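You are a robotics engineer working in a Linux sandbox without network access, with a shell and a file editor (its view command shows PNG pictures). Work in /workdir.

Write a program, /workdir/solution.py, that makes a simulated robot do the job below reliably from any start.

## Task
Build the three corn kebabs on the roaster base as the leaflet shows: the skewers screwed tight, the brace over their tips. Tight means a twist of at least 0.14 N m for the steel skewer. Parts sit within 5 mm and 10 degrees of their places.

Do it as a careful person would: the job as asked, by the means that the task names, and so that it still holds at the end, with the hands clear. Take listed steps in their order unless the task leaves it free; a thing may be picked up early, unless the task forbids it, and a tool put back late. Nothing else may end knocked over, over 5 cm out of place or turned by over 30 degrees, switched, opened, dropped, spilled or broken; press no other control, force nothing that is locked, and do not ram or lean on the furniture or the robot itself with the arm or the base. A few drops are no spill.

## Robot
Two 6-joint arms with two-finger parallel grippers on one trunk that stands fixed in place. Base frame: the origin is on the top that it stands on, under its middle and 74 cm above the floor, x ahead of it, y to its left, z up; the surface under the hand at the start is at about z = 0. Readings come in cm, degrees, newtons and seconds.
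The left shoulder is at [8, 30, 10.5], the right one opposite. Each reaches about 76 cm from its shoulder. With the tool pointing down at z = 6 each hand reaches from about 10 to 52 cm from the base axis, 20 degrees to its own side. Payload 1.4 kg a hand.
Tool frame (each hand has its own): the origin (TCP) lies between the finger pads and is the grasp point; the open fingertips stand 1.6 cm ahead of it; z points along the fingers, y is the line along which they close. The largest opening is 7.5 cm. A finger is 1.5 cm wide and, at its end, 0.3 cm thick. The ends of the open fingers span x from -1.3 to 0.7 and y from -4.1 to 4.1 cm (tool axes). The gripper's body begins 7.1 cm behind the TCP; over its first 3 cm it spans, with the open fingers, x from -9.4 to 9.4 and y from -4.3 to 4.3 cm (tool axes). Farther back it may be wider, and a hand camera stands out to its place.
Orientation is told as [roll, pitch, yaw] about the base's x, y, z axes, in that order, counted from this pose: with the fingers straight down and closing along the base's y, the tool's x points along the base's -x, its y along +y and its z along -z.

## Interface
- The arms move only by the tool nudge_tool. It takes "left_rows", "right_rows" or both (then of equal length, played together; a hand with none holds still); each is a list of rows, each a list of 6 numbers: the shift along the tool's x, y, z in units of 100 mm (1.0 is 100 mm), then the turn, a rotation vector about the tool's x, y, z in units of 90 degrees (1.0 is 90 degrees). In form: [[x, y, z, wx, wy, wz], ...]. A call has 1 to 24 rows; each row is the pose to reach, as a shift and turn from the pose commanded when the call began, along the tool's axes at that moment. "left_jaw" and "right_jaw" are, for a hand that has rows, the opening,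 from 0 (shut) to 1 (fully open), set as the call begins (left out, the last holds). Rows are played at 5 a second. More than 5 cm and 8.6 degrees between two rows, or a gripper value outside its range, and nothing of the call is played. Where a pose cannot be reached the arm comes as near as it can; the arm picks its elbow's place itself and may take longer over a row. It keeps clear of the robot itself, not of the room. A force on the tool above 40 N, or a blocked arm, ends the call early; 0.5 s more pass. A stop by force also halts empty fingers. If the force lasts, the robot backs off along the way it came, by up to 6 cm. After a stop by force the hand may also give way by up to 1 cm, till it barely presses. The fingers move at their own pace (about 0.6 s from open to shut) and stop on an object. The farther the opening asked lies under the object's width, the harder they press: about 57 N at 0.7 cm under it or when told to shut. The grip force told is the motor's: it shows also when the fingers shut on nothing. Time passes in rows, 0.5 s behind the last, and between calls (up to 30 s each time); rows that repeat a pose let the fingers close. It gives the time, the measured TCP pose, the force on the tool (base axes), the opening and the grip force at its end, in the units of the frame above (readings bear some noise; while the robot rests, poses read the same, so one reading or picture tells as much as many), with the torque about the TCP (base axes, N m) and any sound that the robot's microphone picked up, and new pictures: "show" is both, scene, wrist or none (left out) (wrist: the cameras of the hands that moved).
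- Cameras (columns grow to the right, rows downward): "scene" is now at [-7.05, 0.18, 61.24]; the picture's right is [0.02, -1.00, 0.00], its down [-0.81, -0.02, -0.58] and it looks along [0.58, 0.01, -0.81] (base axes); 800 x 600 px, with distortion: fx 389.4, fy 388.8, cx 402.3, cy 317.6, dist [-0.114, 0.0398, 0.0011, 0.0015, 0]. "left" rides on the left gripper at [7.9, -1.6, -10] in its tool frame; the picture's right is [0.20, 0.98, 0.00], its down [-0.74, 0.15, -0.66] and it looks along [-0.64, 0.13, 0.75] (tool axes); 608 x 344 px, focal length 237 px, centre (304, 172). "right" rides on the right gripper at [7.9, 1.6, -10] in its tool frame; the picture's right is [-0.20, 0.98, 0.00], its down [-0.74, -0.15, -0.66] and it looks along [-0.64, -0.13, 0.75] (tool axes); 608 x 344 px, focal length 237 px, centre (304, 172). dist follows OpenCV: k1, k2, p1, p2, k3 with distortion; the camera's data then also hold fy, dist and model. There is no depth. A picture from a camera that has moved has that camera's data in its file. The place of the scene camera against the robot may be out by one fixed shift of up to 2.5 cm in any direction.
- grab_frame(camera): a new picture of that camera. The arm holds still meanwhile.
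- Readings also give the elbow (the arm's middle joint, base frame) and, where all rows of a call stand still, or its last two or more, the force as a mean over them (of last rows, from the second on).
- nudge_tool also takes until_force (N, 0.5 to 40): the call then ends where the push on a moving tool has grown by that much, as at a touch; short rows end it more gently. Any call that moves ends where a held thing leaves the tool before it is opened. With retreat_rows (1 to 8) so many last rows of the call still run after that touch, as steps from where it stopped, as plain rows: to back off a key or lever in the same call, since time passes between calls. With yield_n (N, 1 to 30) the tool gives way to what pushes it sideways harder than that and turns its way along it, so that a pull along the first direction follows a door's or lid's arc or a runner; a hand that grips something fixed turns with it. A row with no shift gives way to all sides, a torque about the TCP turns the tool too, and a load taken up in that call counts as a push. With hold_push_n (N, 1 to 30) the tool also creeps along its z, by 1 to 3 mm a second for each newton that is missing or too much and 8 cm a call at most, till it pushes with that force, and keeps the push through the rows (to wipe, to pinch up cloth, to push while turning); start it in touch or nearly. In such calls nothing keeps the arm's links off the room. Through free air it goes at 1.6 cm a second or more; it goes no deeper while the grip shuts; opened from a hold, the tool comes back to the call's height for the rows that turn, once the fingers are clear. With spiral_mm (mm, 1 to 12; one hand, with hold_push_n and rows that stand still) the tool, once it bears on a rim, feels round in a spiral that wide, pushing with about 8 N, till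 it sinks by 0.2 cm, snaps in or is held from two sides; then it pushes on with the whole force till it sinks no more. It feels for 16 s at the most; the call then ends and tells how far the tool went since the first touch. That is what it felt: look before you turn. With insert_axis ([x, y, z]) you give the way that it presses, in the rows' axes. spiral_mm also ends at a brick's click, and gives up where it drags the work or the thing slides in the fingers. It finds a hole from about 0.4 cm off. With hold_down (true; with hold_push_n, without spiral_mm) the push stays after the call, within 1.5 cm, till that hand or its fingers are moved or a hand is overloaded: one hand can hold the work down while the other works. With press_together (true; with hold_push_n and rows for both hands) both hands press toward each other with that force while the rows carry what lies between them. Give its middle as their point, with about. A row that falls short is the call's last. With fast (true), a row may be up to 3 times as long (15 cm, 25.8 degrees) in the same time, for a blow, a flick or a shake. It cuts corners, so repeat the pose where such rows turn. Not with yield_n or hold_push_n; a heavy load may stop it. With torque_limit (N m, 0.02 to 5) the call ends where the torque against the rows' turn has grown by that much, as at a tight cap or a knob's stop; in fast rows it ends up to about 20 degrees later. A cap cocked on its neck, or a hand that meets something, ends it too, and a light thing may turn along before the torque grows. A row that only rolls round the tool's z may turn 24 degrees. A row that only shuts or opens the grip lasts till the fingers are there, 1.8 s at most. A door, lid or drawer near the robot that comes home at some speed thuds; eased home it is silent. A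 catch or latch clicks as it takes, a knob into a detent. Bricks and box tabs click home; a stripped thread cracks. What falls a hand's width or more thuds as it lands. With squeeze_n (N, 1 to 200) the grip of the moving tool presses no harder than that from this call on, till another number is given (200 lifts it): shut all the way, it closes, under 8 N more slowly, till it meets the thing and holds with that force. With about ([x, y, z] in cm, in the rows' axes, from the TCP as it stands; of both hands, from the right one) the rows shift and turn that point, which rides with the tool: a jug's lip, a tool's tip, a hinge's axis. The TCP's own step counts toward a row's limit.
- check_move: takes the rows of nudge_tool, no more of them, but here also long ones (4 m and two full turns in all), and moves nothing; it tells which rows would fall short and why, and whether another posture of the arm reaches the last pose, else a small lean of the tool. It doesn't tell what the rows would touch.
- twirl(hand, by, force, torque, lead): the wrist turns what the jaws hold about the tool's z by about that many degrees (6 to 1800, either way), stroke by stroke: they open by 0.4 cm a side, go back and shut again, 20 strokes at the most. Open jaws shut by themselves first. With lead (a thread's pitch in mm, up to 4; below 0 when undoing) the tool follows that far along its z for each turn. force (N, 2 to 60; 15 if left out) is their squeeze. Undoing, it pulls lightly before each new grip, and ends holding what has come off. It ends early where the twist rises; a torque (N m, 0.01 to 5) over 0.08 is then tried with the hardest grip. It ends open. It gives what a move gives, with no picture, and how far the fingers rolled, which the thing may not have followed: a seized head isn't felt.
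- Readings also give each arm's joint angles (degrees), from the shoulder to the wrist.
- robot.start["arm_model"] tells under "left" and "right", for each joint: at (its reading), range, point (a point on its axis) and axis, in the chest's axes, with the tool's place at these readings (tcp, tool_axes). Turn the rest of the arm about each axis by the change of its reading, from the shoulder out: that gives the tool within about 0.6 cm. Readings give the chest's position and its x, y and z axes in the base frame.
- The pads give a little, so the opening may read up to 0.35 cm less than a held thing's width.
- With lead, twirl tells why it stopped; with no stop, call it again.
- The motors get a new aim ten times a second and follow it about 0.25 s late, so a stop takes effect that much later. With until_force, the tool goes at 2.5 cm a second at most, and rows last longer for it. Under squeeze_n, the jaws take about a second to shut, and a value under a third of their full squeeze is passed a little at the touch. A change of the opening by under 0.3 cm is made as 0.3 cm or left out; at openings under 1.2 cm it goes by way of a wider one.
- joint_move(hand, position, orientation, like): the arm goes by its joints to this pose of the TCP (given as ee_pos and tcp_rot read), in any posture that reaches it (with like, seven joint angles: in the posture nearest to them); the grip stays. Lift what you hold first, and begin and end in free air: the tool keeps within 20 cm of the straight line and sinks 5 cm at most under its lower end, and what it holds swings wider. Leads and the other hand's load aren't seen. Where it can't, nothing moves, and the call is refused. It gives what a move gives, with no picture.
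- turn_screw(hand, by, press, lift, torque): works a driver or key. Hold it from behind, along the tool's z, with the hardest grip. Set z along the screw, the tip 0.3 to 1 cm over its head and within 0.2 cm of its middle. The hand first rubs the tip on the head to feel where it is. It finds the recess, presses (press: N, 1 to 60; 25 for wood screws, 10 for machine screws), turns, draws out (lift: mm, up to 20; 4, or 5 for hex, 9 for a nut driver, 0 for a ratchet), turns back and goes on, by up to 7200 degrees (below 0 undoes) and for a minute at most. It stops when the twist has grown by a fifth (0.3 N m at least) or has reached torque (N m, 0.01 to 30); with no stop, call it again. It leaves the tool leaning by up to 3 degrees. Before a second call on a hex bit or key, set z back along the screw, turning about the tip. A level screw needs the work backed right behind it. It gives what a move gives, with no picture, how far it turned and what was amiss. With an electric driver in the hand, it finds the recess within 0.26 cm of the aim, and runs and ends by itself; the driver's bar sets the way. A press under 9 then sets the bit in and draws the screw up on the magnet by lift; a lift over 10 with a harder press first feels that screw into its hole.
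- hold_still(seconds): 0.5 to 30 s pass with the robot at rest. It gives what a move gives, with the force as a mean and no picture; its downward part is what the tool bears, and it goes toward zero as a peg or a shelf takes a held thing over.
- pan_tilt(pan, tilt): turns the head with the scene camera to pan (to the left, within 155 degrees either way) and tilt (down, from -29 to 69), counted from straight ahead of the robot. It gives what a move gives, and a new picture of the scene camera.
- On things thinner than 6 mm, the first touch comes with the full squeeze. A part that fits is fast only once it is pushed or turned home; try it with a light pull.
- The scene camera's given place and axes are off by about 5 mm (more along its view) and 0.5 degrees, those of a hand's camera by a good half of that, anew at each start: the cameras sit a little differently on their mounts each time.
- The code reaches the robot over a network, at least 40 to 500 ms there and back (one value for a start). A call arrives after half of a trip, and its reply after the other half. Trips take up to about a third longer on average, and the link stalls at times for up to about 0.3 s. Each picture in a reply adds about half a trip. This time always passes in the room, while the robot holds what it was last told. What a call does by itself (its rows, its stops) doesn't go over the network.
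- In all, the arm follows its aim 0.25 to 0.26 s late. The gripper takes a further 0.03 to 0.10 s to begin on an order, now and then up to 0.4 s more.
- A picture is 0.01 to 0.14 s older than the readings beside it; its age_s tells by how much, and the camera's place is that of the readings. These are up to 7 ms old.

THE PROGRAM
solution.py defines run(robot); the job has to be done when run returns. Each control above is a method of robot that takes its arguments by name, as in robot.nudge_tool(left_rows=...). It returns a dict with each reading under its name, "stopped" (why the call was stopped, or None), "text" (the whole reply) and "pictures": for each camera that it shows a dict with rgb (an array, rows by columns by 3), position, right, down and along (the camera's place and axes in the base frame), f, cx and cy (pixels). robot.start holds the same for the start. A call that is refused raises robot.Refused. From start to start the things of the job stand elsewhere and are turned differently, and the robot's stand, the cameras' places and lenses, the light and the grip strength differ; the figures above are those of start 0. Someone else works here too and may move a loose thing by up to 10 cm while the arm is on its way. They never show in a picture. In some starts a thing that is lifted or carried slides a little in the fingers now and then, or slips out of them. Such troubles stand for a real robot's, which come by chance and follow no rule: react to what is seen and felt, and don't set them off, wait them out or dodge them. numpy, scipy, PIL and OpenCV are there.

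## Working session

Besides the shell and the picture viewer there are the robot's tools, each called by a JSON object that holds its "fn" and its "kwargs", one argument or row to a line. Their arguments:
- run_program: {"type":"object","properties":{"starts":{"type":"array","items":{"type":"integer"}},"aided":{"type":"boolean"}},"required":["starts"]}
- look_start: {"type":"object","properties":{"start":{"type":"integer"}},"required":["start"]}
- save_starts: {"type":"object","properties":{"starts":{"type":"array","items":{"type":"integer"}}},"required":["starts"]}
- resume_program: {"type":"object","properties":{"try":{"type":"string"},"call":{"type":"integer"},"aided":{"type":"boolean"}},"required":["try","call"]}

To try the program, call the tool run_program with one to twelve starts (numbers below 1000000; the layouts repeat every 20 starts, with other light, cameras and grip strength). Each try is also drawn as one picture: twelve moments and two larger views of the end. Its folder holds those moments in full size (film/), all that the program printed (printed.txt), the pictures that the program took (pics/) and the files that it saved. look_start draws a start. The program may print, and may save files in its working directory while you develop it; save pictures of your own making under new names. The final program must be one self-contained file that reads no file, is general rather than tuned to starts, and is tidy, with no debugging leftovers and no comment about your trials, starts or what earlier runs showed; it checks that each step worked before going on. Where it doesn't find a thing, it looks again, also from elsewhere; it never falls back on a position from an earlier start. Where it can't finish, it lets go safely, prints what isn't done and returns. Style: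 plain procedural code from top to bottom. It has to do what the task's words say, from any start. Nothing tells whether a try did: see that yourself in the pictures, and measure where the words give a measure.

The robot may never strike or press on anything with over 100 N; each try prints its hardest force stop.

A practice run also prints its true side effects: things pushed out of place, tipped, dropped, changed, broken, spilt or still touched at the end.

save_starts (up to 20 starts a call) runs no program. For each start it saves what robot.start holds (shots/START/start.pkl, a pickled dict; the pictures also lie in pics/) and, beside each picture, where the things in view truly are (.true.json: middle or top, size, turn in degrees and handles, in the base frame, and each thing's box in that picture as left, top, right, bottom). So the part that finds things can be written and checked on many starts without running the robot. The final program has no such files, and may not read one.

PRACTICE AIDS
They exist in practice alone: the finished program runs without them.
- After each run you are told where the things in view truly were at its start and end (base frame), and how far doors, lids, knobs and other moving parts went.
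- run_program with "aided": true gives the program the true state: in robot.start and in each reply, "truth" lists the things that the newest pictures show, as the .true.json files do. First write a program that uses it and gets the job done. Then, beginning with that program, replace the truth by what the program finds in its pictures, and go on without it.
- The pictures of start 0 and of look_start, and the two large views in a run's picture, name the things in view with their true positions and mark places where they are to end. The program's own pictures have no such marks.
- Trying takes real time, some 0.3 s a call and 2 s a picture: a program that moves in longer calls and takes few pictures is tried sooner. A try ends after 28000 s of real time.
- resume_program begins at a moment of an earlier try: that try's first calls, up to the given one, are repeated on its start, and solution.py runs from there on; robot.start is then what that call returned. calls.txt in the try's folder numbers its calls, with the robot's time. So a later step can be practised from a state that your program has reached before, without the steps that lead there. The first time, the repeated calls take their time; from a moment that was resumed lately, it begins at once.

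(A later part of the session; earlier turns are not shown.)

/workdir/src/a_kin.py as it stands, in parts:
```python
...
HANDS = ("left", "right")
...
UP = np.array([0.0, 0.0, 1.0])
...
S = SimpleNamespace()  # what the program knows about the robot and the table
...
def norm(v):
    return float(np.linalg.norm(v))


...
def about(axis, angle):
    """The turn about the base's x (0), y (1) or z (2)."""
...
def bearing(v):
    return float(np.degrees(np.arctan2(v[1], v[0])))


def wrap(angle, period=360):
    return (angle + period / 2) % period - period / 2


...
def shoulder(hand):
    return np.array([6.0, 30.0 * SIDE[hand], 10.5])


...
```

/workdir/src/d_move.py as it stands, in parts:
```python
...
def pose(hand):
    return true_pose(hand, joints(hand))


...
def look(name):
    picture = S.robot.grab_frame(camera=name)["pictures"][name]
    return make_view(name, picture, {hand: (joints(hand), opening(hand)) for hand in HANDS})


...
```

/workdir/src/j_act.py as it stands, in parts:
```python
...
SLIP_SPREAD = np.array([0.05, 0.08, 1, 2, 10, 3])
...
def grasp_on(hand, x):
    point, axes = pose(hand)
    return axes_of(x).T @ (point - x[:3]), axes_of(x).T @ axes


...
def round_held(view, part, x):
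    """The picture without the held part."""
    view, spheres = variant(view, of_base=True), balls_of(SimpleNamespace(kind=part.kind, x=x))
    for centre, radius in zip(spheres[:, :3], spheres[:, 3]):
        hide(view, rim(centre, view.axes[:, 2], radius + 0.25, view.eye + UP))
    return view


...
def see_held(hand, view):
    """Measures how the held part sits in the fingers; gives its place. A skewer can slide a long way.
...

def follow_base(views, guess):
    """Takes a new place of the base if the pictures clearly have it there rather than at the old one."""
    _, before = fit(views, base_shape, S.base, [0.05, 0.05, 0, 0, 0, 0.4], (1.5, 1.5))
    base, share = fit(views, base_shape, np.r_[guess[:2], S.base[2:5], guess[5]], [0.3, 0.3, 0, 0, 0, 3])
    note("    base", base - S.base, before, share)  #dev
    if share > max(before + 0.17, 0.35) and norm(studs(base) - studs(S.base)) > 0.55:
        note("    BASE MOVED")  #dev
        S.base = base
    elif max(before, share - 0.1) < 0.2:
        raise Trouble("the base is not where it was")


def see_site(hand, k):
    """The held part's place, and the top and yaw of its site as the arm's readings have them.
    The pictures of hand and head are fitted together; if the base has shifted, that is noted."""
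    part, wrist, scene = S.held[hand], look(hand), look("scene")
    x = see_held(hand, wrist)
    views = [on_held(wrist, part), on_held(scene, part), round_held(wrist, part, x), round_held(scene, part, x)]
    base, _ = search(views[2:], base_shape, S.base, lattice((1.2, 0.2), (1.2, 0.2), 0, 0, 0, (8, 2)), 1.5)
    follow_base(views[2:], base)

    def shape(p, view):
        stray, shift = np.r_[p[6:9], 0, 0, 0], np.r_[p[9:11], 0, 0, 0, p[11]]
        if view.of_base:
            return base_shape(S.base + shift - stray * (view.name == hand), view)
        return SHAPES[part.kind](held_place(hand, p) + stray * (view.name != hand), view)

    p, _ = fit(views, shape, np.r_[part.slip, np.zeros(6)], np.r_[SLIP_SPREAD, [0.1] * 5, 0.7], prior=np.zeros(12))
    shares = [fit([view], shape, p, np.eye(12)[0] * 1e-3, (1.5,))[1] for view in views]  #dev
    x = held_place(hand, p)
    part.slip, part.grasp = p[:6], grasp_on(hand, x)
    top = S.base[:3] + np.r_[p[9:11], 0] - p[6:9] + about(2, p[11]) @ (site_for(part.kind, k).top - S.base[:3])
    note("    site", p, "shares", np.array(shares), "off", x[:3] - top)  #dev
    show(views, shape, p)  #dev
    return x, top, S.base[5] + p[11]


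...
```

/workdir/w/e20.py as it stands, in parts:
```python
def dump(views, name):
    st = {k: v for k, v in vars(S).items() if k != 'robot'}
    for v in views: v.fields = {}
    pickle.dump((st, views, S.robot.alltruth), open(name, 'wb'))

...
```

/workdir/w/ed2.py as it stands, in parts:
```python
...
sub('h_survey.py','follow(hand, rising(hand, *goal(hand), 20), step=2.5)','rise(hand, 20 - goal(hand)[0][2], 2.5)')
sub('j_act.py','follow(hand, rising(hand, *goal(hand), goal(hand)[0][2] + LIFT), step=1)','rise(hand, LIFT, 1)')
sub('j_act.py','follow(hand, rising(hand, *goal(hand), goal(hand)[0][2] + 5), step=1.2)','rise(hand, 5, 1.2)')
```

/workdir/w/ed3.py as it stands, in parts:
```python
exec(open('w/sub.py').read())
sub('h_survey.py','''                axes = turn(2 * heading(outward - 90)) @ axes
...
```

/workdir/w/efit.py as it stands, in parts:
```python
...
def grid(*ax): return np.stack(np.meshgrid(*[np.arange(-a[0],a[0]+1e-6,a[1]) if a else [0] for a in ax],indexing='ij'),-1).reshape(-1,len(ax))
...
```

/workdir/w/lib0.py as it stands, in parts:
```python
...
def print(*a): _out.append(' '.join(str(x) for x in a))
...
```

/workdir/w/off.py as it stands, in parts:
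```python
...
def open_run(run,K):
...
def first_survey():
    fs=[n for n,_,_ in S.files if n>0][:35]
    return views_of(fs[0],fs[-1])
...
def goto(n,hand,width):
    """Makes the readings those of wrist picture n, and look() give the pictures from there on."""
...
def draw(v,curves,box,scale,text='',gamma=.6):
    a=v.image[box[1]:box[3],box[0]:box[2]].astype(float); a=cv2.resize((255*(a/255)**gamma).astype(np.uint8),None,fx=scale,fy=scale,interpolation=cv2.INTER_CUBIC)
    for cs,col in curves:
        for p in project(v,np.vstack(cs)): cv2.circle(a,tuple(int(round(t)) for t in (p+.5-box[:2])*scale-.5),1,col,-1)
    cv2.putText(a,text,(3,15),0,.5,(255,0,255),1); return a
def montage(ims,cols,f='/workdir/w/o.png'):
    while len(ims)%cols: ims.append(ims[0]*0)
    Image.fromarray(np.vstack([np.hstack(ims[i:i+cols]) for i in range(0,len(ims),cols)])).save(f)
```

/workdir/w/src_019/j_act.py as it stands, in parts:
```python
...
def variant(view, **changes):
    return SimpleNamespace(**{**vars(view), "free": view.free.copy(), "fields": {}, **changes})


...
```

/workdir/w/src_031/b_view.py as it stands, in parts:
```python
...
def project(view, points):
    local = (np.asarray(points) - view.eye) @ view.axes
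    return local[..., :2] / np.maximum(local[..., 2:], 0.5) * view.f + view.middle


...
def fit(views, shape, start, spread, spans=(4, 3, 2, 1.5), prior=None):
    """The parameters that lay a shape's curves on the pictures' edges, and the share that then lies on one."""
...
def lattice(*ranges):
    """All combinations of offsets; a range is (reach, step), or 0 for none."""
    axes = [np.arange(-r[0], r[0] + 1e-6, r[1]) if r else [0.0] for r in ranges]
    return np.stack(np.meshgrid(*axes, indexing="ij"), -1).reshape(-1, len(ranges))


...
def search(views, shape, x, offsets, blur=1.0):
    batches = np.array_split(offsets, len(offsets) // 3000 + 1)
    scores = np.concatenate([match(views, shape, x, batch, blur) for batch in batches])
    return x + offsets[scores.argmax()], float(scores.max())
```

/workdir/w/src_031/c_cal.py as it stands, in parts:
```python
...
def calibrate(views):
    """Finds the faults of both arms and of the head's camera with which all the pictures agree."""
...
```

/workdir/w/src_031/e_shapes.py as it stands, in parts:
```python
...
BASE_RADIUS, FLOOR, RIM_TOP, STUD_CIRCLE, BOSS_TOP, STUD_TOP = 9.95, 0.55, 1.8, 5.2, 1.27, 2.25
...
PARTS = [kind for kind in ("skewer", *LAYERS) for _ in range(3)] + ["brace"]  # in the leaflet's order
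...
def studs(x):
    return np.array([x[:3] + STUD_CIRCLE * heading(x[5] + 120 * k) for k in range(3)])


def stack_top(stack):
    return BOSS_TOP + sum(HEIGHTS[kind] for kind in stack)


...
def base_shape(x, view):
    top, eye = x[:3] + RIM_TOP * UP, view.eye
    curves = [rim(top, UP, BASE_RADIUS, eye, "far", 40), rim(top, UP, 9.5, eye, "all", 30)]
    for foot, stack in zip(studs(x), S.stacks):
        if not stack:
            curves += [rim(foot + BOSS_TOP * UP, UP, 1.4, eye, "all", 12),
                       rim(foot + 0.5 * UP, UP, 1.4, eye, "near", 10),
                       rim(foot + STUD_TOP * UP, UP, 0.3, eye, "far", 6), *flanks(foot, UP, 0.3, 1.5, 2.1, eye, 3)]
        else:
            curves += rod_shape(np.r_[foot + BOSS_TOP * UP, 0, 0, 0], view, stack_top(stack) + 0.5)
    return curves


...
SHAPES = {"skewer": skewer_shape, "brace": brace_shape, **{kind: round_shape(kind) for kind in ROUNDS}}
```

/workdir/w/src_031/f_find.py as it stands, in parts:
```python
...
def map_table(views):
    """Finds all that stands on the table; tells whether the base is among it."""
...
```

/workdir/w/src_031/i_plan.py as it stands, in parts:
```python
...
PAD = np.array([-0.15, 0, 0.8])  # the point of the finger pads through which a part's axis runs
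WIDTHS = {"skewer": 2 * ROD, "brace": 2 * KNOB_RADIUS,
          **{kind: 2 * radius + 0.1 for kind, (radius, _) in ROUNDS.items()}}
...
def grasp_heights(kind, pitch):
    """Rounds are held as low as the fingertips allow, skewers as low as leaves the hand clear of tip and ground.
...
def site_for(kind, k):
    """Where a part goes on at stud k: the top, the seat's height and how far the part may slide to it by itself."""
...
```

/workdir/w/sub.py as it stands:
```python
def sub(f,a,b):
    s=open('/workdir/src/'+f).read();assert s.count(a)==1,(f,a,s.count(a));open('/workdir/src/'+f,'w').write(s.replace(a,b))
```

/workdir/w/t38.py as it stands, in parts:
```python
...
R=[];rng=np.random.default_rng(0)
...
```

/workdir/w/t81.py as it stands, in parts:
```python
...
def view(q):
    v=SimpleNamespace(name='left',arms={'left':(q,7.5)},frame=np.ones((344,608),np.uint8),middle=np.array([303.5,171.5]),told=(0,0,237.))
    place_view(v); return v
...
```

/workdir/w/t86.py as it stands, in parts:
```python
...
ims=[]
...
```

View /workdir/w/o.png

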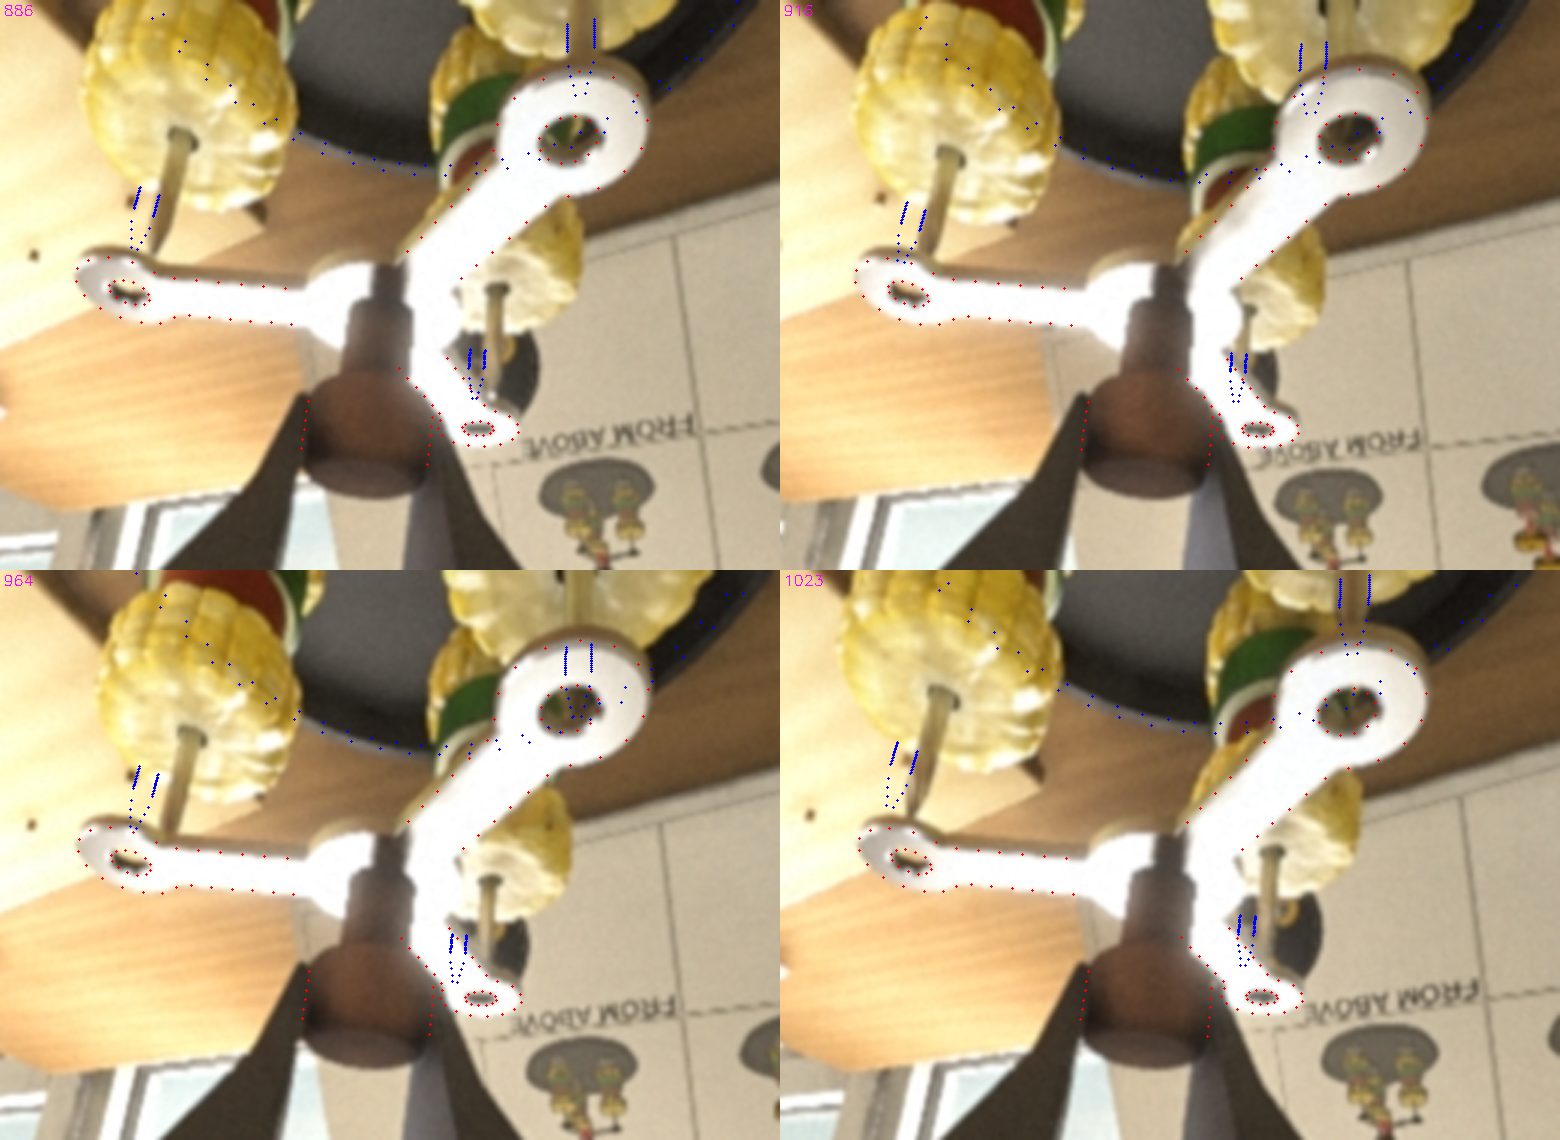

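```bash
cd /workdir && cat > w/t87.py <<'E'
s=open('/workdir/w/t86.py').read().split('for n in [n for')[0]
exec(s)
B=S.base.copy(); ims=[]
for n in [881,886,893,902,1029]:
    goto(n,'left',2.3); w,sc=look('left'),look('scene'); S.base=B.copy()
    x=see_held('left',w)
    vs=[round_held(w,part,x),round_held(sc,part,x)]
    base,_=search(vs,base_shape,S.base,lattice((1.2, 0.2), (1.2, 0.2), 0, 0, 0, (8, 2)), 1.5)
    _, before = fit(vs, base_shape, S.base, [0.05, 0.05, 0, 0, 0, 0.4], (1.5, 1.5))
    b2, share = fit(vs, base_shape, np.r_[base[:2], S.base[2:5], base[5]], [0.3, 0.3, 0, 0, 0, 3])
    print(n,base-B,b2-B,'%.2f %.2f'%(before,share),[round(fit([v],base_shape,B,np.eye(6)[0]*1e-3,(1.5,))[1],2) for v in vs])
    if n in (881,893,1029):
        ims.append(draw(w,[(base_shape(B,w),(0,0,255))],(180,0,440,150),3,str(n),1))
        c=project(sc,B[:3]+8*UP).astype(int); ims.append(draw(sc,[(base_shape(B,sc),(0,0,255))],(c[0]-78,c[1]-45,c[0]+78,c[1]+45),5,str(n),1))
montage(ims,2)
E
python3 w/t87.py; sed -n 135,240p src/b_view.py
```

```text
[37.48 -6.1   0.03  0.    0.    0.12]
[45.67 29.43  1.13  0.31  0.08 42.74] [45.72 29.57  1.13 -0.08  0.07 42.89]
876 [-0.   -0.06 -0.03 -0.26 -0.45 -0.37] 0.9163536538883131
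878 [-0.02 -0.07 -0.01 -0.3  -0.47 -0.43] 0.9232580440560567
881 [-0.4  0.4  0.   0.   0.   6. ] [-0.31  0.26  0.    0.    0.    5.25] 0.61 0.58 [0.3, 0.73]
886 [-0.4  0.2  0.   0.   0.   2. ] [-0.37  0.14  0.    0.    0.    1.95] 0.49 0.60 [0.2, 0.72]
893 [-0.4  0.2  0.   0.   0.   2. ] [-0.46  0.16  0.    0.    0.    2.41] 0.49 0.72 [0.23, 0.7]
902 [-0.6  0.4  0.   0.   0.   2. ] [-0.37  0.15  0.    0.    0.   -0.68] 0.46 0.62 [0.2, 0.68]
1029 [0.2 0.  0.  0.  0.  0. ] [ 0.16 -0.02  0.    0.    0.   -0.5 ] 0.57 0.64 [0.34, 0.75]
        angles = np.linspace(-0.9, 0.9, count) * limit
    else:
        angles = np.pi + np.linspace(-0.95, 0.95, count) * (np.pi - limit)
    return centre + radius * (np.outer(np.cos(angles), first) + np.outer(np.sin(angles), np.cross(axis, first)))


def flanks(foot, axis, radius, low, high, eye, count=6):
    """The two straight outlines of a cylinder."""
    across = unit(np.cross(axis, eye - foot)) * radius
    spine = foot + np.outer(np.linspace(low, high, count), axis)
    return [spine + across, spine - across]


def outline(view, shape, x):
    """The pixels of a shape's curves, their normals and where each curve ends."""
    curves = [project(view, curve) for curve in shape(x, view)]
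    normals = [unit(np.gradient(curve, axis=0)[:, ::-1] * [1, -1]) for curve in curves]
    return np.vstack(curves), np.vstack(normals), np.cumsum([len(curve) for curve in curves])


def nearest_edges(view, shape, x, span):
    """For each point of the outline, the edge of the picture across it, and that edge's weight."""
    pixels, normals, ends = outline(view, shape, x)
    steps = np.arange(-span - 1, span + 1.01, 0.5)
    places = pixels[:, None] + steps[:, None] * normals[:, None]
    profiles = sample(view.image, places)
    slopes = np.split(profiles[:, 2:] - profiles[:, :-2], ends[:-1])
    slopes = np.vstack([cv2.blur(part, (1, 3), borderType=cv2.BORDER_REPLICATE) for part in slopes])
    slopes = np.linalg.norm(slopes, axis=2)
    crests = (slopes[:, 1:-1] >= slopes[:, 2:]) & (slopes[:, 1:-1] >= slopes[:, :-2])
    best = (crests * np.sqrt(slopes[:, 1:-1]) * np.exp(-0.5 * (steps[2:-2] / span) ** 2)).argmax(1)
    before, top, after = (slopes[np.arange(len(best)), best + k] for k in range(3))
    offsets = steps[best + 2] + 0.25 * np.clip((before - after) / (before - 2 * top + after - 1e-6), -2, 2)
    seen = sample(view.free, places).min(1) > 0.99
    return pixels + offsets[:, None] * normals, normals, seen * crests.any(1) * np.clip((top - 3) / 12, 0, 1), seen


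def fit(views, shape, start, spread, spans=(4, 3, 2, 1.5), prior=None):
    """The parameters that lay a shape's curves on the pictures' edges, and the share that then lies on one."""
    x, spread = np.array(start, float), np.array(spread, float)
    prior = x.copy() if prior is None else prior
    loose = np.flatnonzero(spread)
    for span in spans:
        targets, normals, weights, seen = map(np.concatenate, zip(*[nearest_edges(v, shape, x, span) for v in views]))
        trials = np.vstack([x, x + 0.01 * np.diag(spread)[loose]])
        pixels = np.array([np.vstack([project(v, np.vstack(shape(trial, v))) for v in views]) for trial in trials])
        slope = ((pixels[1:] - pixels[0]) * normals).sum(2).T * 100
        gap = ((targets - pixels[0]) * normals).sum(1)
        step = np.zeros(len(loose))
        for _ in range(4):
            weighted = slope.T * weights / (1 + ((gap - slope @ step) * 3 / span) ** 2)
            step = np.linalg.solve(weighted @ slope + np.eye(len(loose)),
                                   weighted @ gap - (x - prior)[loose] / spread[loose])
        x[loose] += step * spread[loose]
    return x, float((weights * (abs(gap - slope @ step) < 0.8)).sum() / max(seen.sum(), 0.2 * len(seen)))


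def edge_field(view, blur):
    """The direction of the edges near each pixel (as a doubled angle), of length 1000 at a clear edge."""
    if blur not in view.fields:
        gx, gy = cv2.Sobel(view.image, cv2.CV_32F, 1, 0) / 8, cv2.Sobel(view.image, cv2.CV_32F, 0, 1) / 8
        xx, xy, yy = (gx * gx).sum(2), (gx * gy).sum(2), (gy * gy).sum(2)
        field = np.dstack([xx - yy, 2 * xy]) * (view.free / (xx + yy + 60))[..., None]
        view.fields = {blur: (cv2.GaussianBlur(field, (0, 0), blur) * 1000).astype(np.int16)}
    return view.fields[blur]


def along_edges(view, pixels, directions, blur):
    """From 1 where an edge runs in the given direction to -1 where one runs across it."""
    field, (u, v) = sample(edge_field(view, blur), pixels) / 1000, np.moveaxis(unit(directions), -1, 0)
    return field[..., 0] * (v * v - u * u) - field[..., 1] * 2 * u * v


def lie_along(views, points, tangents, blur):
    """How well each row of points, with its tangents, lies along the pictures' edges."""
    total = 0
    for view in views:
        pixels = project(view, points)
        total = total + along_edges(view, pixels, project(view, points + 0.05 * tangents) - pixels, blur).mean(-1)
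    return total / len(views)


def lattice(*ranges):
    """All combinations of offsets; a range is (reach, step), or 0 for none."""
    axes = [np.arange(-r[0], r[0] + 1e-6, r[1]) if r else [0.0] for r in ranges]
    return np.stack(np.meshgrid(*axes, indexing="ij"), -1).reshape(-1, len(ranges))


def match(views, shape, x, offsets, blur=1.0):
    """How well the shape lies along edges at each of these small changes of its parameters."""
    x, used, total = np.array(x, float), np.flatnonzero(offsets.any(0)), 0
    for view in views:
        pixels, normals, _ = outline(view, shape, x)
        slope = [project(view, np.vstack(shape(x + 0.01 * np.eye(len(x))[k], view))) - pixels for k in used]
        places = pixels + np.tensordot(offsets[:, used], np.array(slope).reshape(len(used), len(pixels), 2) * 100, 1)
        total = total + along_edges(view, places, normals[:, ::-1] * [1, -1], blur).mean(1)
    return total / len(views)


def search(views, shape, x, offsets, blur=1.0):
    batches = np.array_split(offsets, len(offsets) // 3000 + 1)
    scores = np.concatenate([match(views, shape, x, batch, blur) for batch in batches])
    return x + offsets[scores.argmax()], float(scores.max())
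```

View /workdir/w/o.png

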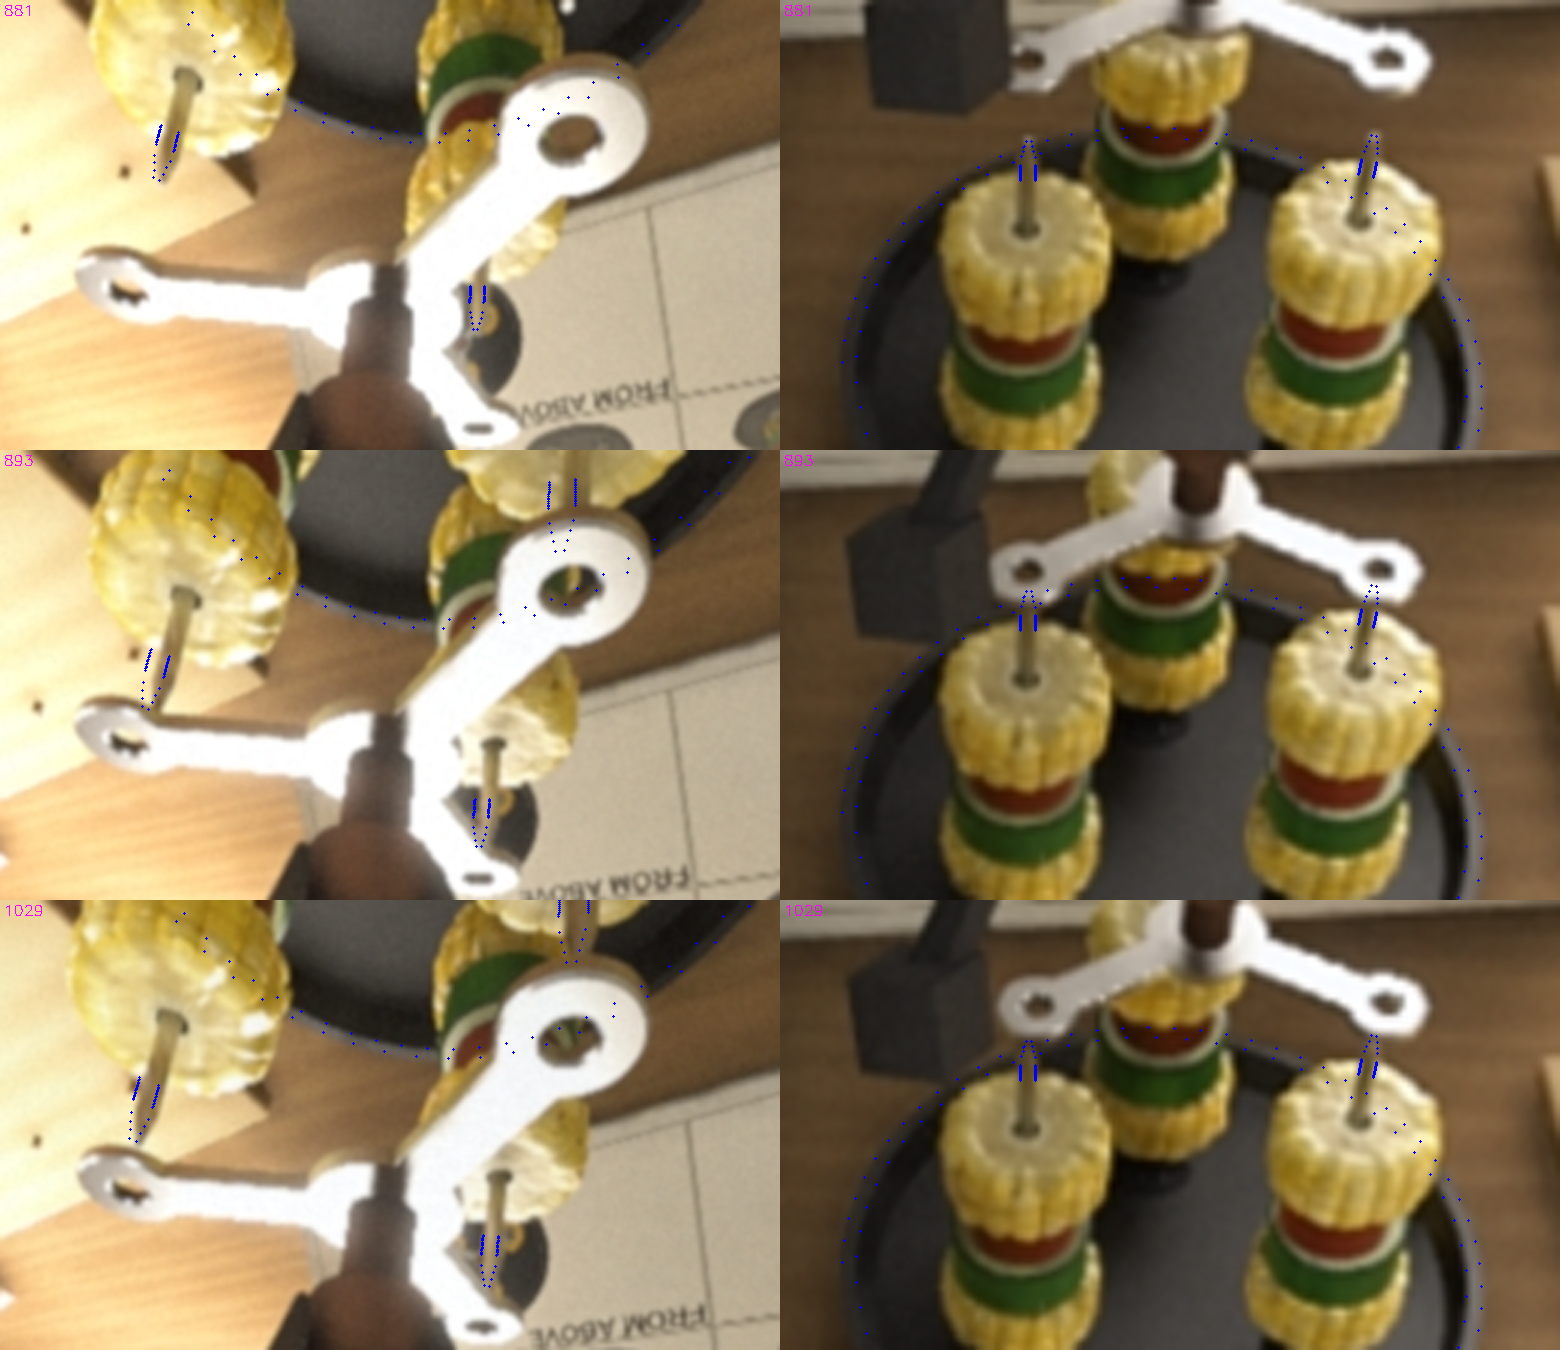

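```bash
cd /workdir && cat > w/site.py <<'E'
# replay of the line-up pictures of final runs
exec(open('/workdir/w/off.py').read())
np.set_printoptions(precision=2,suppress=True,linewidth=190)
RUNS=[('023',K) for K in (55,56,57,58,61,62,64,66,67)]+[('027',K) for K in (68,72,73,74,79,80,85)]+[('031',K) for K in (107,75,76,78,81,82,86,89,92,94,104)]
def load(run,K):
    open_run(run,K)
    f='/workdir/w/cal/K%d.pkl'%K
    if not os.path.exists(f):
        vs=first_survey(); print(K,calibrate(vs), map_table(vs),flush=True)
        pickle.dump({k:getattr(S,k) for k in 'fault base boards fixed clutter loose'.split()},open(f,'wb'))
    S.__dict__.update(pickle.load(open(f,'rb'))); S.base0=S.base.copy()
def groups():
    out=[]; away=True; fs=S.files[38:]
    for (n,name,f),nxt in zip(fs,fs[1:]):
        if name=='scene': continue
        goto(n,name,1); p=pose(name)[0]
        if nxt[1]=='scene':
            if away: out.append([])
            out[-1].append((n,name)); away=False
        elif norm(p[:2]-S.base0[:2])>9.5: away=True
    return out
def mounts():
    gs=groups()
    if len(gs)!=16: print('groups',len(gs)); return
    order=cycle(np.argsort(-np.linalg.norm(studs(S.base0)-shoulder("right"),axis=1))); S.stacks=[[],[],[]]
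    for kind,g in zip(PARTS,gs):
        k=next(order); n,hand=g[min(1,len(g)-1)]
        goto(n,hand,WIDTHS[kind]); p,a=pose(hand); pitch=np.degrees(np.arccos(-a[2,2])); pad=p+a@PAD
        x=np.r_[pad-grasp_heights(kind,pitch)[0]*UP,0,0,S.base0[5]]
        part=SimpleNamespace(kind=kind,girth=WIDTHS[kind],slip=np.zeros(6),gripped=grasp_on(hand,x)); S.held={h:None for h in HANDS}; S.held[hand]=part
        yield kind,k,hand,[n for n,_ in g],part
        S.stacks[k]=S.stacks[k]+[kind]
def share_of(v,shape,p): return fit([v],shape,p,np.eye(len(p))[0]*1e-3,(1.5,))[1]
E
cat > w/t88.py <<'E'
exec(open('/workdir/w/site.py').read())
for run,K in RUNS[int(sys.argv[1])::2]:
    load(run,K); print(K,len(groups()),flush=True)
E
(timeout 570 python3 w/t88.py 0 > w/a.txt 2>&1 & timeout 570 python3 w/t88.py 1 > w/b.txt 2>&1; wait); cat w/a.txt w/b.txt | tr '\n' ';'
```

```text
55 True True;55 16;57 True True;57 16;61 True True;61 16;64 True True;64 16;67 True True;67 16;72 True True;72 16;74 True True;74 16;80 True True;80 16;107 16;76 True True;76 16;81 True True;81 16;86 True True;86 16;92 True True;92 16;104 True True;104 16;56 True True;56 16;58 True True;58 16;62 True True;62 16;66 True True;66 16;68 True True;68 16;73 True True;73 16;79 True True;79 16;85 True True;85 16;75 True True;75 16;78 True True;78 16;82 True True;82 16;89 True True;89 16;94 True True;94 16;
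```

```bash
cd /workdir && cp -r src w/src_032a && cat > w/ed4.py <<'E'
exec(open('w/sub.py').read())
sub('e_shapes.py','view, stack_top(stack) + 0.5)','view, stack_top(stack) - BOSS_TOP + 0.5)')
sub('j_act.py','''def follow_base(views, guess):
    """Takes a new place of the base if the pictures clearly have it there rather than at the old one."""
    _, before = fit(views, base_shape, S.base, [0.05, 0.05, 0, 0, 0, 0.4], (1.5, 1.5))
''','''def stray_of(view):
    """How far the camera of a picture of the base is from where the arm's readings have it."""
    found, _ = search([view], base_shape, S.base, lattice((0.35, 0.07), (0.35, 0.07), (0.15, 0.15), 0, 0, 0))
    return (S.base - found)[:3] * (view.name != "scene")


def follow_base(views, guess):
    """Takes a new place of the base if the pictures clearly have it there rather than at the old one."""
    _, before = fit([variant(view, eye=view.eye + stray_of(view)) for view in views], base_shape, S.base,
                    [0.05, 0.05, 0, 0, 0, 0.4], (1.5, 1.5))
''')
sub('j_act.py','''    p, _ = fit(views, shape, np.r_[part.slip, np.zeros(6)], np.r_[SLIP_SPREAD, [0.1] * 5, 0.7], prior=np.zeros(12))
''','''    spread = np.r_[SLIP_SPREAD, [0.1] * 5, 0.7]
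    fits = [fit(views, shape, np.r_[part.slip, stray, 0, 0, 0], spread, prior=np.zeros(12))
            for stray in (np.zeros(3), stray_of(views[2]))]
    p, _ = max(fits, key=lambda found: found[1])
''')
E
python3 w/ed4.py; cat > w/t89.py <<'E'
exec(open('/workdir/w/site.py').read())
tag=sys.argv[1]; res={}
for run,K in RUNS[int(sys.argv[2])::2]:
    load(run,K)
    for i,(kind,k,hand,ns,part) in enumerate(mounts()):
        for n in ns:
            goto(n,hand,WIDTHS[kind]); b=S.base.copy()
            try: x,top,yaw=see_site(hand,k)
            except Trouble as e: print(K,n,e); continue
            res[K,n]=dict(run=run,i=i,kind=kind,k=k,hand=hand,x=x,top=top,yaw=yaw,base=S.base.copy(),base0=S.base0,moved=norm(b-S.base)>0,stacks=[list(s) for s in S.stacks])
    pickle.dump(res,open(f'/workdir/w/cal/site_{tag}_{sys.argv[2]}.pkl','wb')); print(K,flush=True)
E
cp -r src w/src_032b
(export OMP_NUM_THREADS=1 OPENBLAS_NUM_THREADS=1; for i in 0 1; do (SRC=/workdir/w/src_032a python3 w/t89.py old $i > w/a$i.txt 2>&1; SRC=/workdir/w/src_032b python3 w/t89.py new $i > w/b$i.txt 2>&1) & done; wait); cat w/a0.txt w/a1.txt w/b0.txt w/b1.txt | tr '\n' ' '
```

```text
Still running in the background as job /tmp/bash_jobs.1000/40feb645f558 (pid 23187).
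```

```bash
cd /workdir && cat /tmp/bash_jobs.1000/40feb645f558/stdout; cat > w/t90.py <<'E'
exec(open('/workdir/w/site.py').read())
def get(t): return {k:v for i in (0,1) for k,v in pickle.load(open(f'/workdir/w/cal/site_{t}_{i}.pkl','rb')).items()}
if __name__=='__main__':
    o,n=get(sys.argv[1]),get(sys.argv[2]); print(len(o),len(n))
    for t,d in (('old',o),('new',n)): print(t,'moved',[(k,v['kind'],np.round((v['base']-v['base0'])[[0,1,5]],2).tolist()) for k,v in d.items() if v['moved']])
    for kind in SHAPES:
        ks=[k for k in o if k in n and o[k]['kind']==kind]
        dd=np.array([norm(((o[k]['top']-o[k]['x'][:3])-(n[k]['top']-n[k]['x'][:3]))[:2]) for k in ks])
        print(kind,len(ks),np.percentile(dd,[50,90,99]),[(k,round(d,2)) for k,d in zip(ks,dd) if d>.13][:40])
    for t,d in (('old',o),('new',n)):
        for kind in SHAPES:
            g={}
            for (K,m),v in d.items():
                if v['kind']==kind: g.setdefault((K,v['i']),[]).append(np.r_[v['top'][:2],v['yaw']])
            e=np.vstack([np.diff(a,axis=0) for a in map(np.array,g.values()) if len(a)>1]); print(t,kind,'jitter',np.percentile(np.linalg.norm(e[:,:2],axis=1),[50,90,99]),np.percentile(abs(e[:,2]),[50,90,99]))
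E
python3 w/t90.py old new
```

```text
55 57 61 64 67 72 74 80 107 76 81 86 92 104 56 58 62 66 68 73 79 85 75 78 82 89 94 55 57 61 64 67 72 74 80 107 76 81 86 92 104 56 58 62 66 68 73 79 85 75 78 82 89 94 1263 1263
old moved [((107, 893), 'brace', [-0.46, 0.16, 2.44]), ((107, 926), 'brace', [-0.22, -0.02, -4.34]), ((107, 932), 'brace', [-0.41, 0.16, 1.54])]
new moved []
skewer 318 [0.01 0.05 0.21] [((66, 220), np.float64(0.21)), ((89, 269), np.float64(0.16)), ((89, 280), np.float64(0.14)), ((89, 295), np.float64(0.26)), ((89, 313), np.float64(0.15)), ((89, 335), np.float64(0.16)), ((89, 375), np.float64(0.22)), ((89, 378), np.float64(0.14)), ((89, 382), np.float64(0.25))]
brace 98 [0.04 0.61 0.78] [((72, 858), np.float64(0.23)), ((72, 867), np.float64(0.18)), ((107, 886), np.float64(0.29)), ((107, 893), np.float64(0.64)), ((107, 902), np.float64(0.78)), ((107, 912), np.float64(0.86)), ((107, 916), np.float64(0.62)), ((107, 922), np.float64(0.59)), ((107, 926), np.float64(0.31)), ((107, 932), np.float64(0.65)), ((107, 938), np.float64(0.6)), ((107, 942), np.float64(0.46)), ((107, 948), np.float64(0.64)), ((107, 955), np.float64(0.6)), ((107, 964), np.float64(0.62)), ((107, 971), np.float64(0.71)), ((107, 977), np.float64(0.52)), ((107, 986), np.float64(0.62)), ((107, 991), np.float64(0.31)), ((107, 998), np.float64(0.6)), ((107, 1006), np.float64(0.61)), ((107, 1010), np.float64(0.61)), ((107, 1014), np.float64(0.61)), ((107, 1023), np.float64(0.58)), ((107, 1029), np.float64(0.45)), ((89, 1129), np.float64(0.21))]
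corn 448 [0.02 0.1  0.26] [((55, 513), np.float64(0.14)), ((55, 754), np.float64(0.23)), ((55, 758), np.float64(0.2)), ((57, 574), np.float64(0.21)), ((57, 850), np.float64(0.24)), ((67, 496), np.float64(0.22)), ((67, 542), np.float64(0.16)), ((67, 548), np.float64(0.29)), ((67, 832), np.float64(0.26)), ((67, 879), np.float64(0.19)), ((72, 756), np.float64(0.13)), ((72, 793), np.float64(0.93)), ((74, 919), np.float64(0.16)), ((107, 516), np.float64(0.29)), ((107, 520), np.float64(0.22)), ((107, 780), np.float64(0.15)), ((107, 824), np.float64(0.14)), ((107, 860), np.float64(0.22)), ((76, 545), np.float64(0.2)), ((81, 498), np.float64(0.16)), ((104, 517), np.float64(0.15)), ((56, 756), np.float64(0.13)), ((56, 760), np.float64(0.16)), ((62, 525), np.float64(0.21)), ((62, 816), np.float64(0.15)), ((79, 1001), np.float64(0.15)), ((85, 498), np.float64(0.13)), ((85, 773), np.float64(0.26)), ((82, 818), np.float64(0.14)), ((82, 880), np.float64(0.16)), ((89, 709), np.float64(0.26)), ((89, 1096), np.float64(0.2)), ((89, 1105), np.float64(0.2))]
zucchini 205 [0.01 0.09 0.23] [((57, 648), np.float64(0.16)), ((61, 645), np.float64(0.21)), ((61, 648), np.float64(0.31)), ((61, 657), np.float64(0.16)), ((61, 693), np.float64(0.13)), ((72, 602), np.float64(0.14)), ((76, 685), np.float64(0.31)), ((81, 601), np.float64(0.23)), ((56, 511), np.float64(0.14)), ((62, 599), np.float64(0.14)), ((75, 602), np.float64(0.18)), ((75, 608), np.float64(0.18)), ((78, 654), np.float64(0.17))]
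sausage 194 [0.02 0.11 0.28] [((61, 797), np.float64(0.15)), ((64, 692), np.float64(0.28)), ((64, 698), np.float64(0.21)), ((64, 706), np.float64(0.22)), ((67, 773), np.float64(0.29)), ((67, 784), np.float64(0.15)), ((72, 706), np.float64(0.17)), ((72, 710), np.float64(0.17)), ((107, 754), np.float64(0.18)), ((81, 713), np.float64(0.14)), ((56, 616), np.float64(0.17)), ((68, 700), np.float64(0.13)), ((73, 691), np.float64(0.14)), ((73, 695), np.float64(0.14)), ((78, 728), np.float64(0.13)), ((82, 700), np.float64(0.28)), ((82, 735), np.float64(0.22)), ((82, 738), np.float64(0.31))]
old skewer jitter [0.08 0.16 0.22] [0.18 0.61 0.94]
old brace jitter [0.12 0.23 0.37] [0.41 1.23 5.83]
old corn jitter [0.08 0.17 0.25] [0.16 0.53 1.29]
old zucchini jitter [0.08 0.2  0.24] [0.19 0.51 0.71]
old sausage jitter [0.08 0.16 0.25] [0.15 0.65 1.35]
new skewer jitter [0.07 0.16 0.23] [0.15 0.42 0.85]
new brace jitter [0.09 0.18 0.25] [0.23 0.56 0.76]
new corn jitter [0.09 0.18 0.24] [0.15 0.44 1.19]
new zucchini jitter [0.09 0.18 0.23] [0.19 0.48 0.72]
new sausage jitter [0.07 0.16 0.21] [0.16 0.48 0.78]
```

```bash
cd /workdir && cat > w/t91.py <<'E'
exec(open('/workdir/w/t90.py').read().split("if __name__")[0])
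o,n=get(sys.argv[1]),get(sys.argv[2]); ims=[]
for K,m in eval(sys.argv[3]):
    a,b=o[K,m],n[K,m]; load(a['run'],K); S.stacks=a['stacks']; goto(m,a['hand'],WIDTHS[a['kind']]); v=look(a['hand']); cs=[]
    for r,col in ((a,(255,0,0)),(b,(0,255,0))):
        S.base=r['base']; off=site_for(r['kind'],r['k']).top-S.base[:3]
        base=np.r_[r['top']-about(2,r['yaw']-S.base[5])@off,0,0,r['yaw']]
        cs.append((base_shape(base,v)+SHAPES[r['kind']](r['x'],v),col))
    c=project(v,b['top']-1.5*UP).astype(int); x0,y0=np.clip(c[0]-65,0,478),np.clip(c[1]-50,0,244)
    ims.append(draw(v,cs,(x0,y0,x0+130,y0+100),4,f'{K} {m}',.8))
montage(ims,3)
E
python3 w/t91.py old new "[(72,793),(89,295),(89,382),(67,548),(61,648),(76,685),(82,738),(107,516),(64,692),(72,858),(89,1129),(66,220)]"
```

```text
(no output)
```

View /workdir/w/o.png

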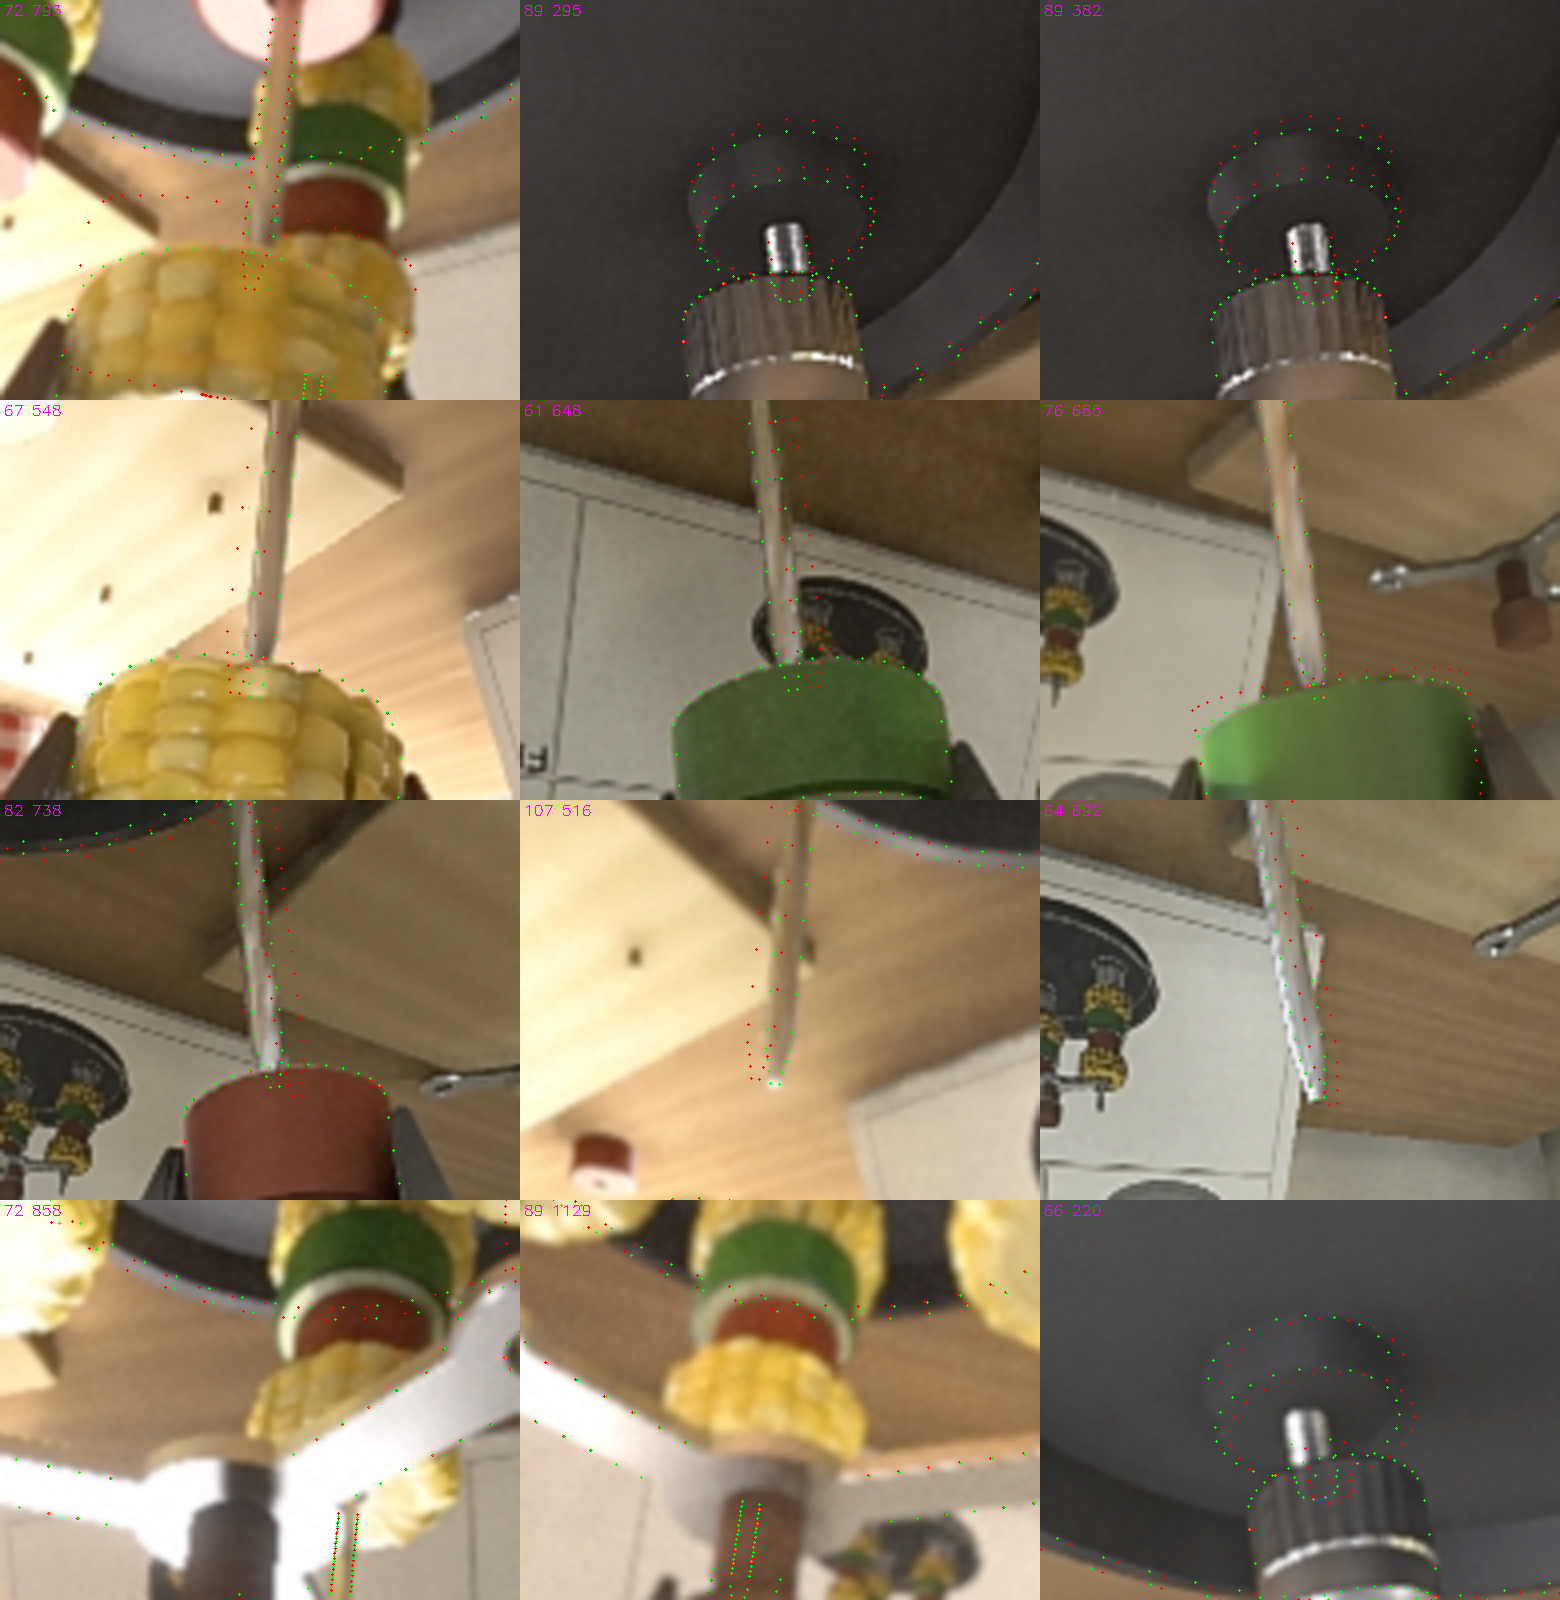

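```bash
cd /workdir && cat > w/t92.py <<'E'
exec(open('/workdir/w/t90.py').read().split("if __name__")[0])
n=get(sys.argv[1]); g={}
for (K,m),v in n.items():
    if v['kind']=='skewer': g.setdefault((K,v['i']),[]).append((m,v))
rows=[]; last=None
for (K,i),l in g.items():
    if K!=last: load(l[0][1]['run'],K); last=K
    ms=[]
    for m,v in l:
        goto(m,v['hand'],.4); p,a=pose(v['hand']); R=about(2,bearing(a[:,2]))
        ms.append(np.r_[R.T@(v['x'][:3]-v['top']),R[:2,:2].T@v['x'][3:5],np.degrees(np.arccos(-a[2,2])),wrap(bearing(a[:,2])-bearing(p-shoulder(v['hand']))),norm((p-shoulder(v['hand']))[:2])])
    ms=np.array(ms); ends=[j for j in range(len(ms)) if ms[j,2]<.85 and (j==len(ms)-1 or ms[j+1,2]>.85)]
    for e in ends: rows.append((K,i,e==ends[-1],ends.index(e),ms[e]))
    if len(ends)>1:
        print(K,i,l[0][1]['hand'])
        for e in ends: print('    ',l[e][0],ms[e])
ok=np.array([r[4] for r in rows if r[2] and r[3]==0]); print(len(ok),ok.mean(0),ok.std(0))
import matplotlib; matplotlib.use('Agg'); import matplotlib.pyplot as plt
fig,ax=plt.subplots(1,2,figsize=(13,6))
for r in rows:
    ax[0].plot(r[4][0],r[4][1],('g' if r[2] else 'r')+('o' if r[3]==0 else 'x')); ax[1].plot(r[4][0],r[4][7],('g' if r[2] else 'r')+('o' if r[3]==0 else 'x'))
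ax[0].axis('equal'); ax[0].grid(); plt.savefig('/workdir/w/o.png')
E
python3 w/t92.py new 2>&1 | tail -70
```

```text
82 2 right
     373 [-0.43  0.07  0.66 -2.29  0.31 44.74  5.41 41.42]
     382 [-0.65  0.28  0.69 -2.89  0.28 45.13  5.15 41.14]
     401 [-0.66  0.09  0.51 -3.86  0.46 45.95  5.53 41.09]
80 [-0.19  0.01  0.36  0.17  0.04 43.48 -0.09 45.63] [0.13 0.08 0.12 0.57 0.4  0.77 4.42 7.03]
Traceback (most recent call last):
  File "/workdir/w/t92.py", line 18, in <module>
    import matplotlib; matplotlib.use('Agg'); import matplotlib.pyplot as plt
    ^^^^^^^^^^^^^^^^^
ModuleNotFoundError: No module named 'matplotlib'
```

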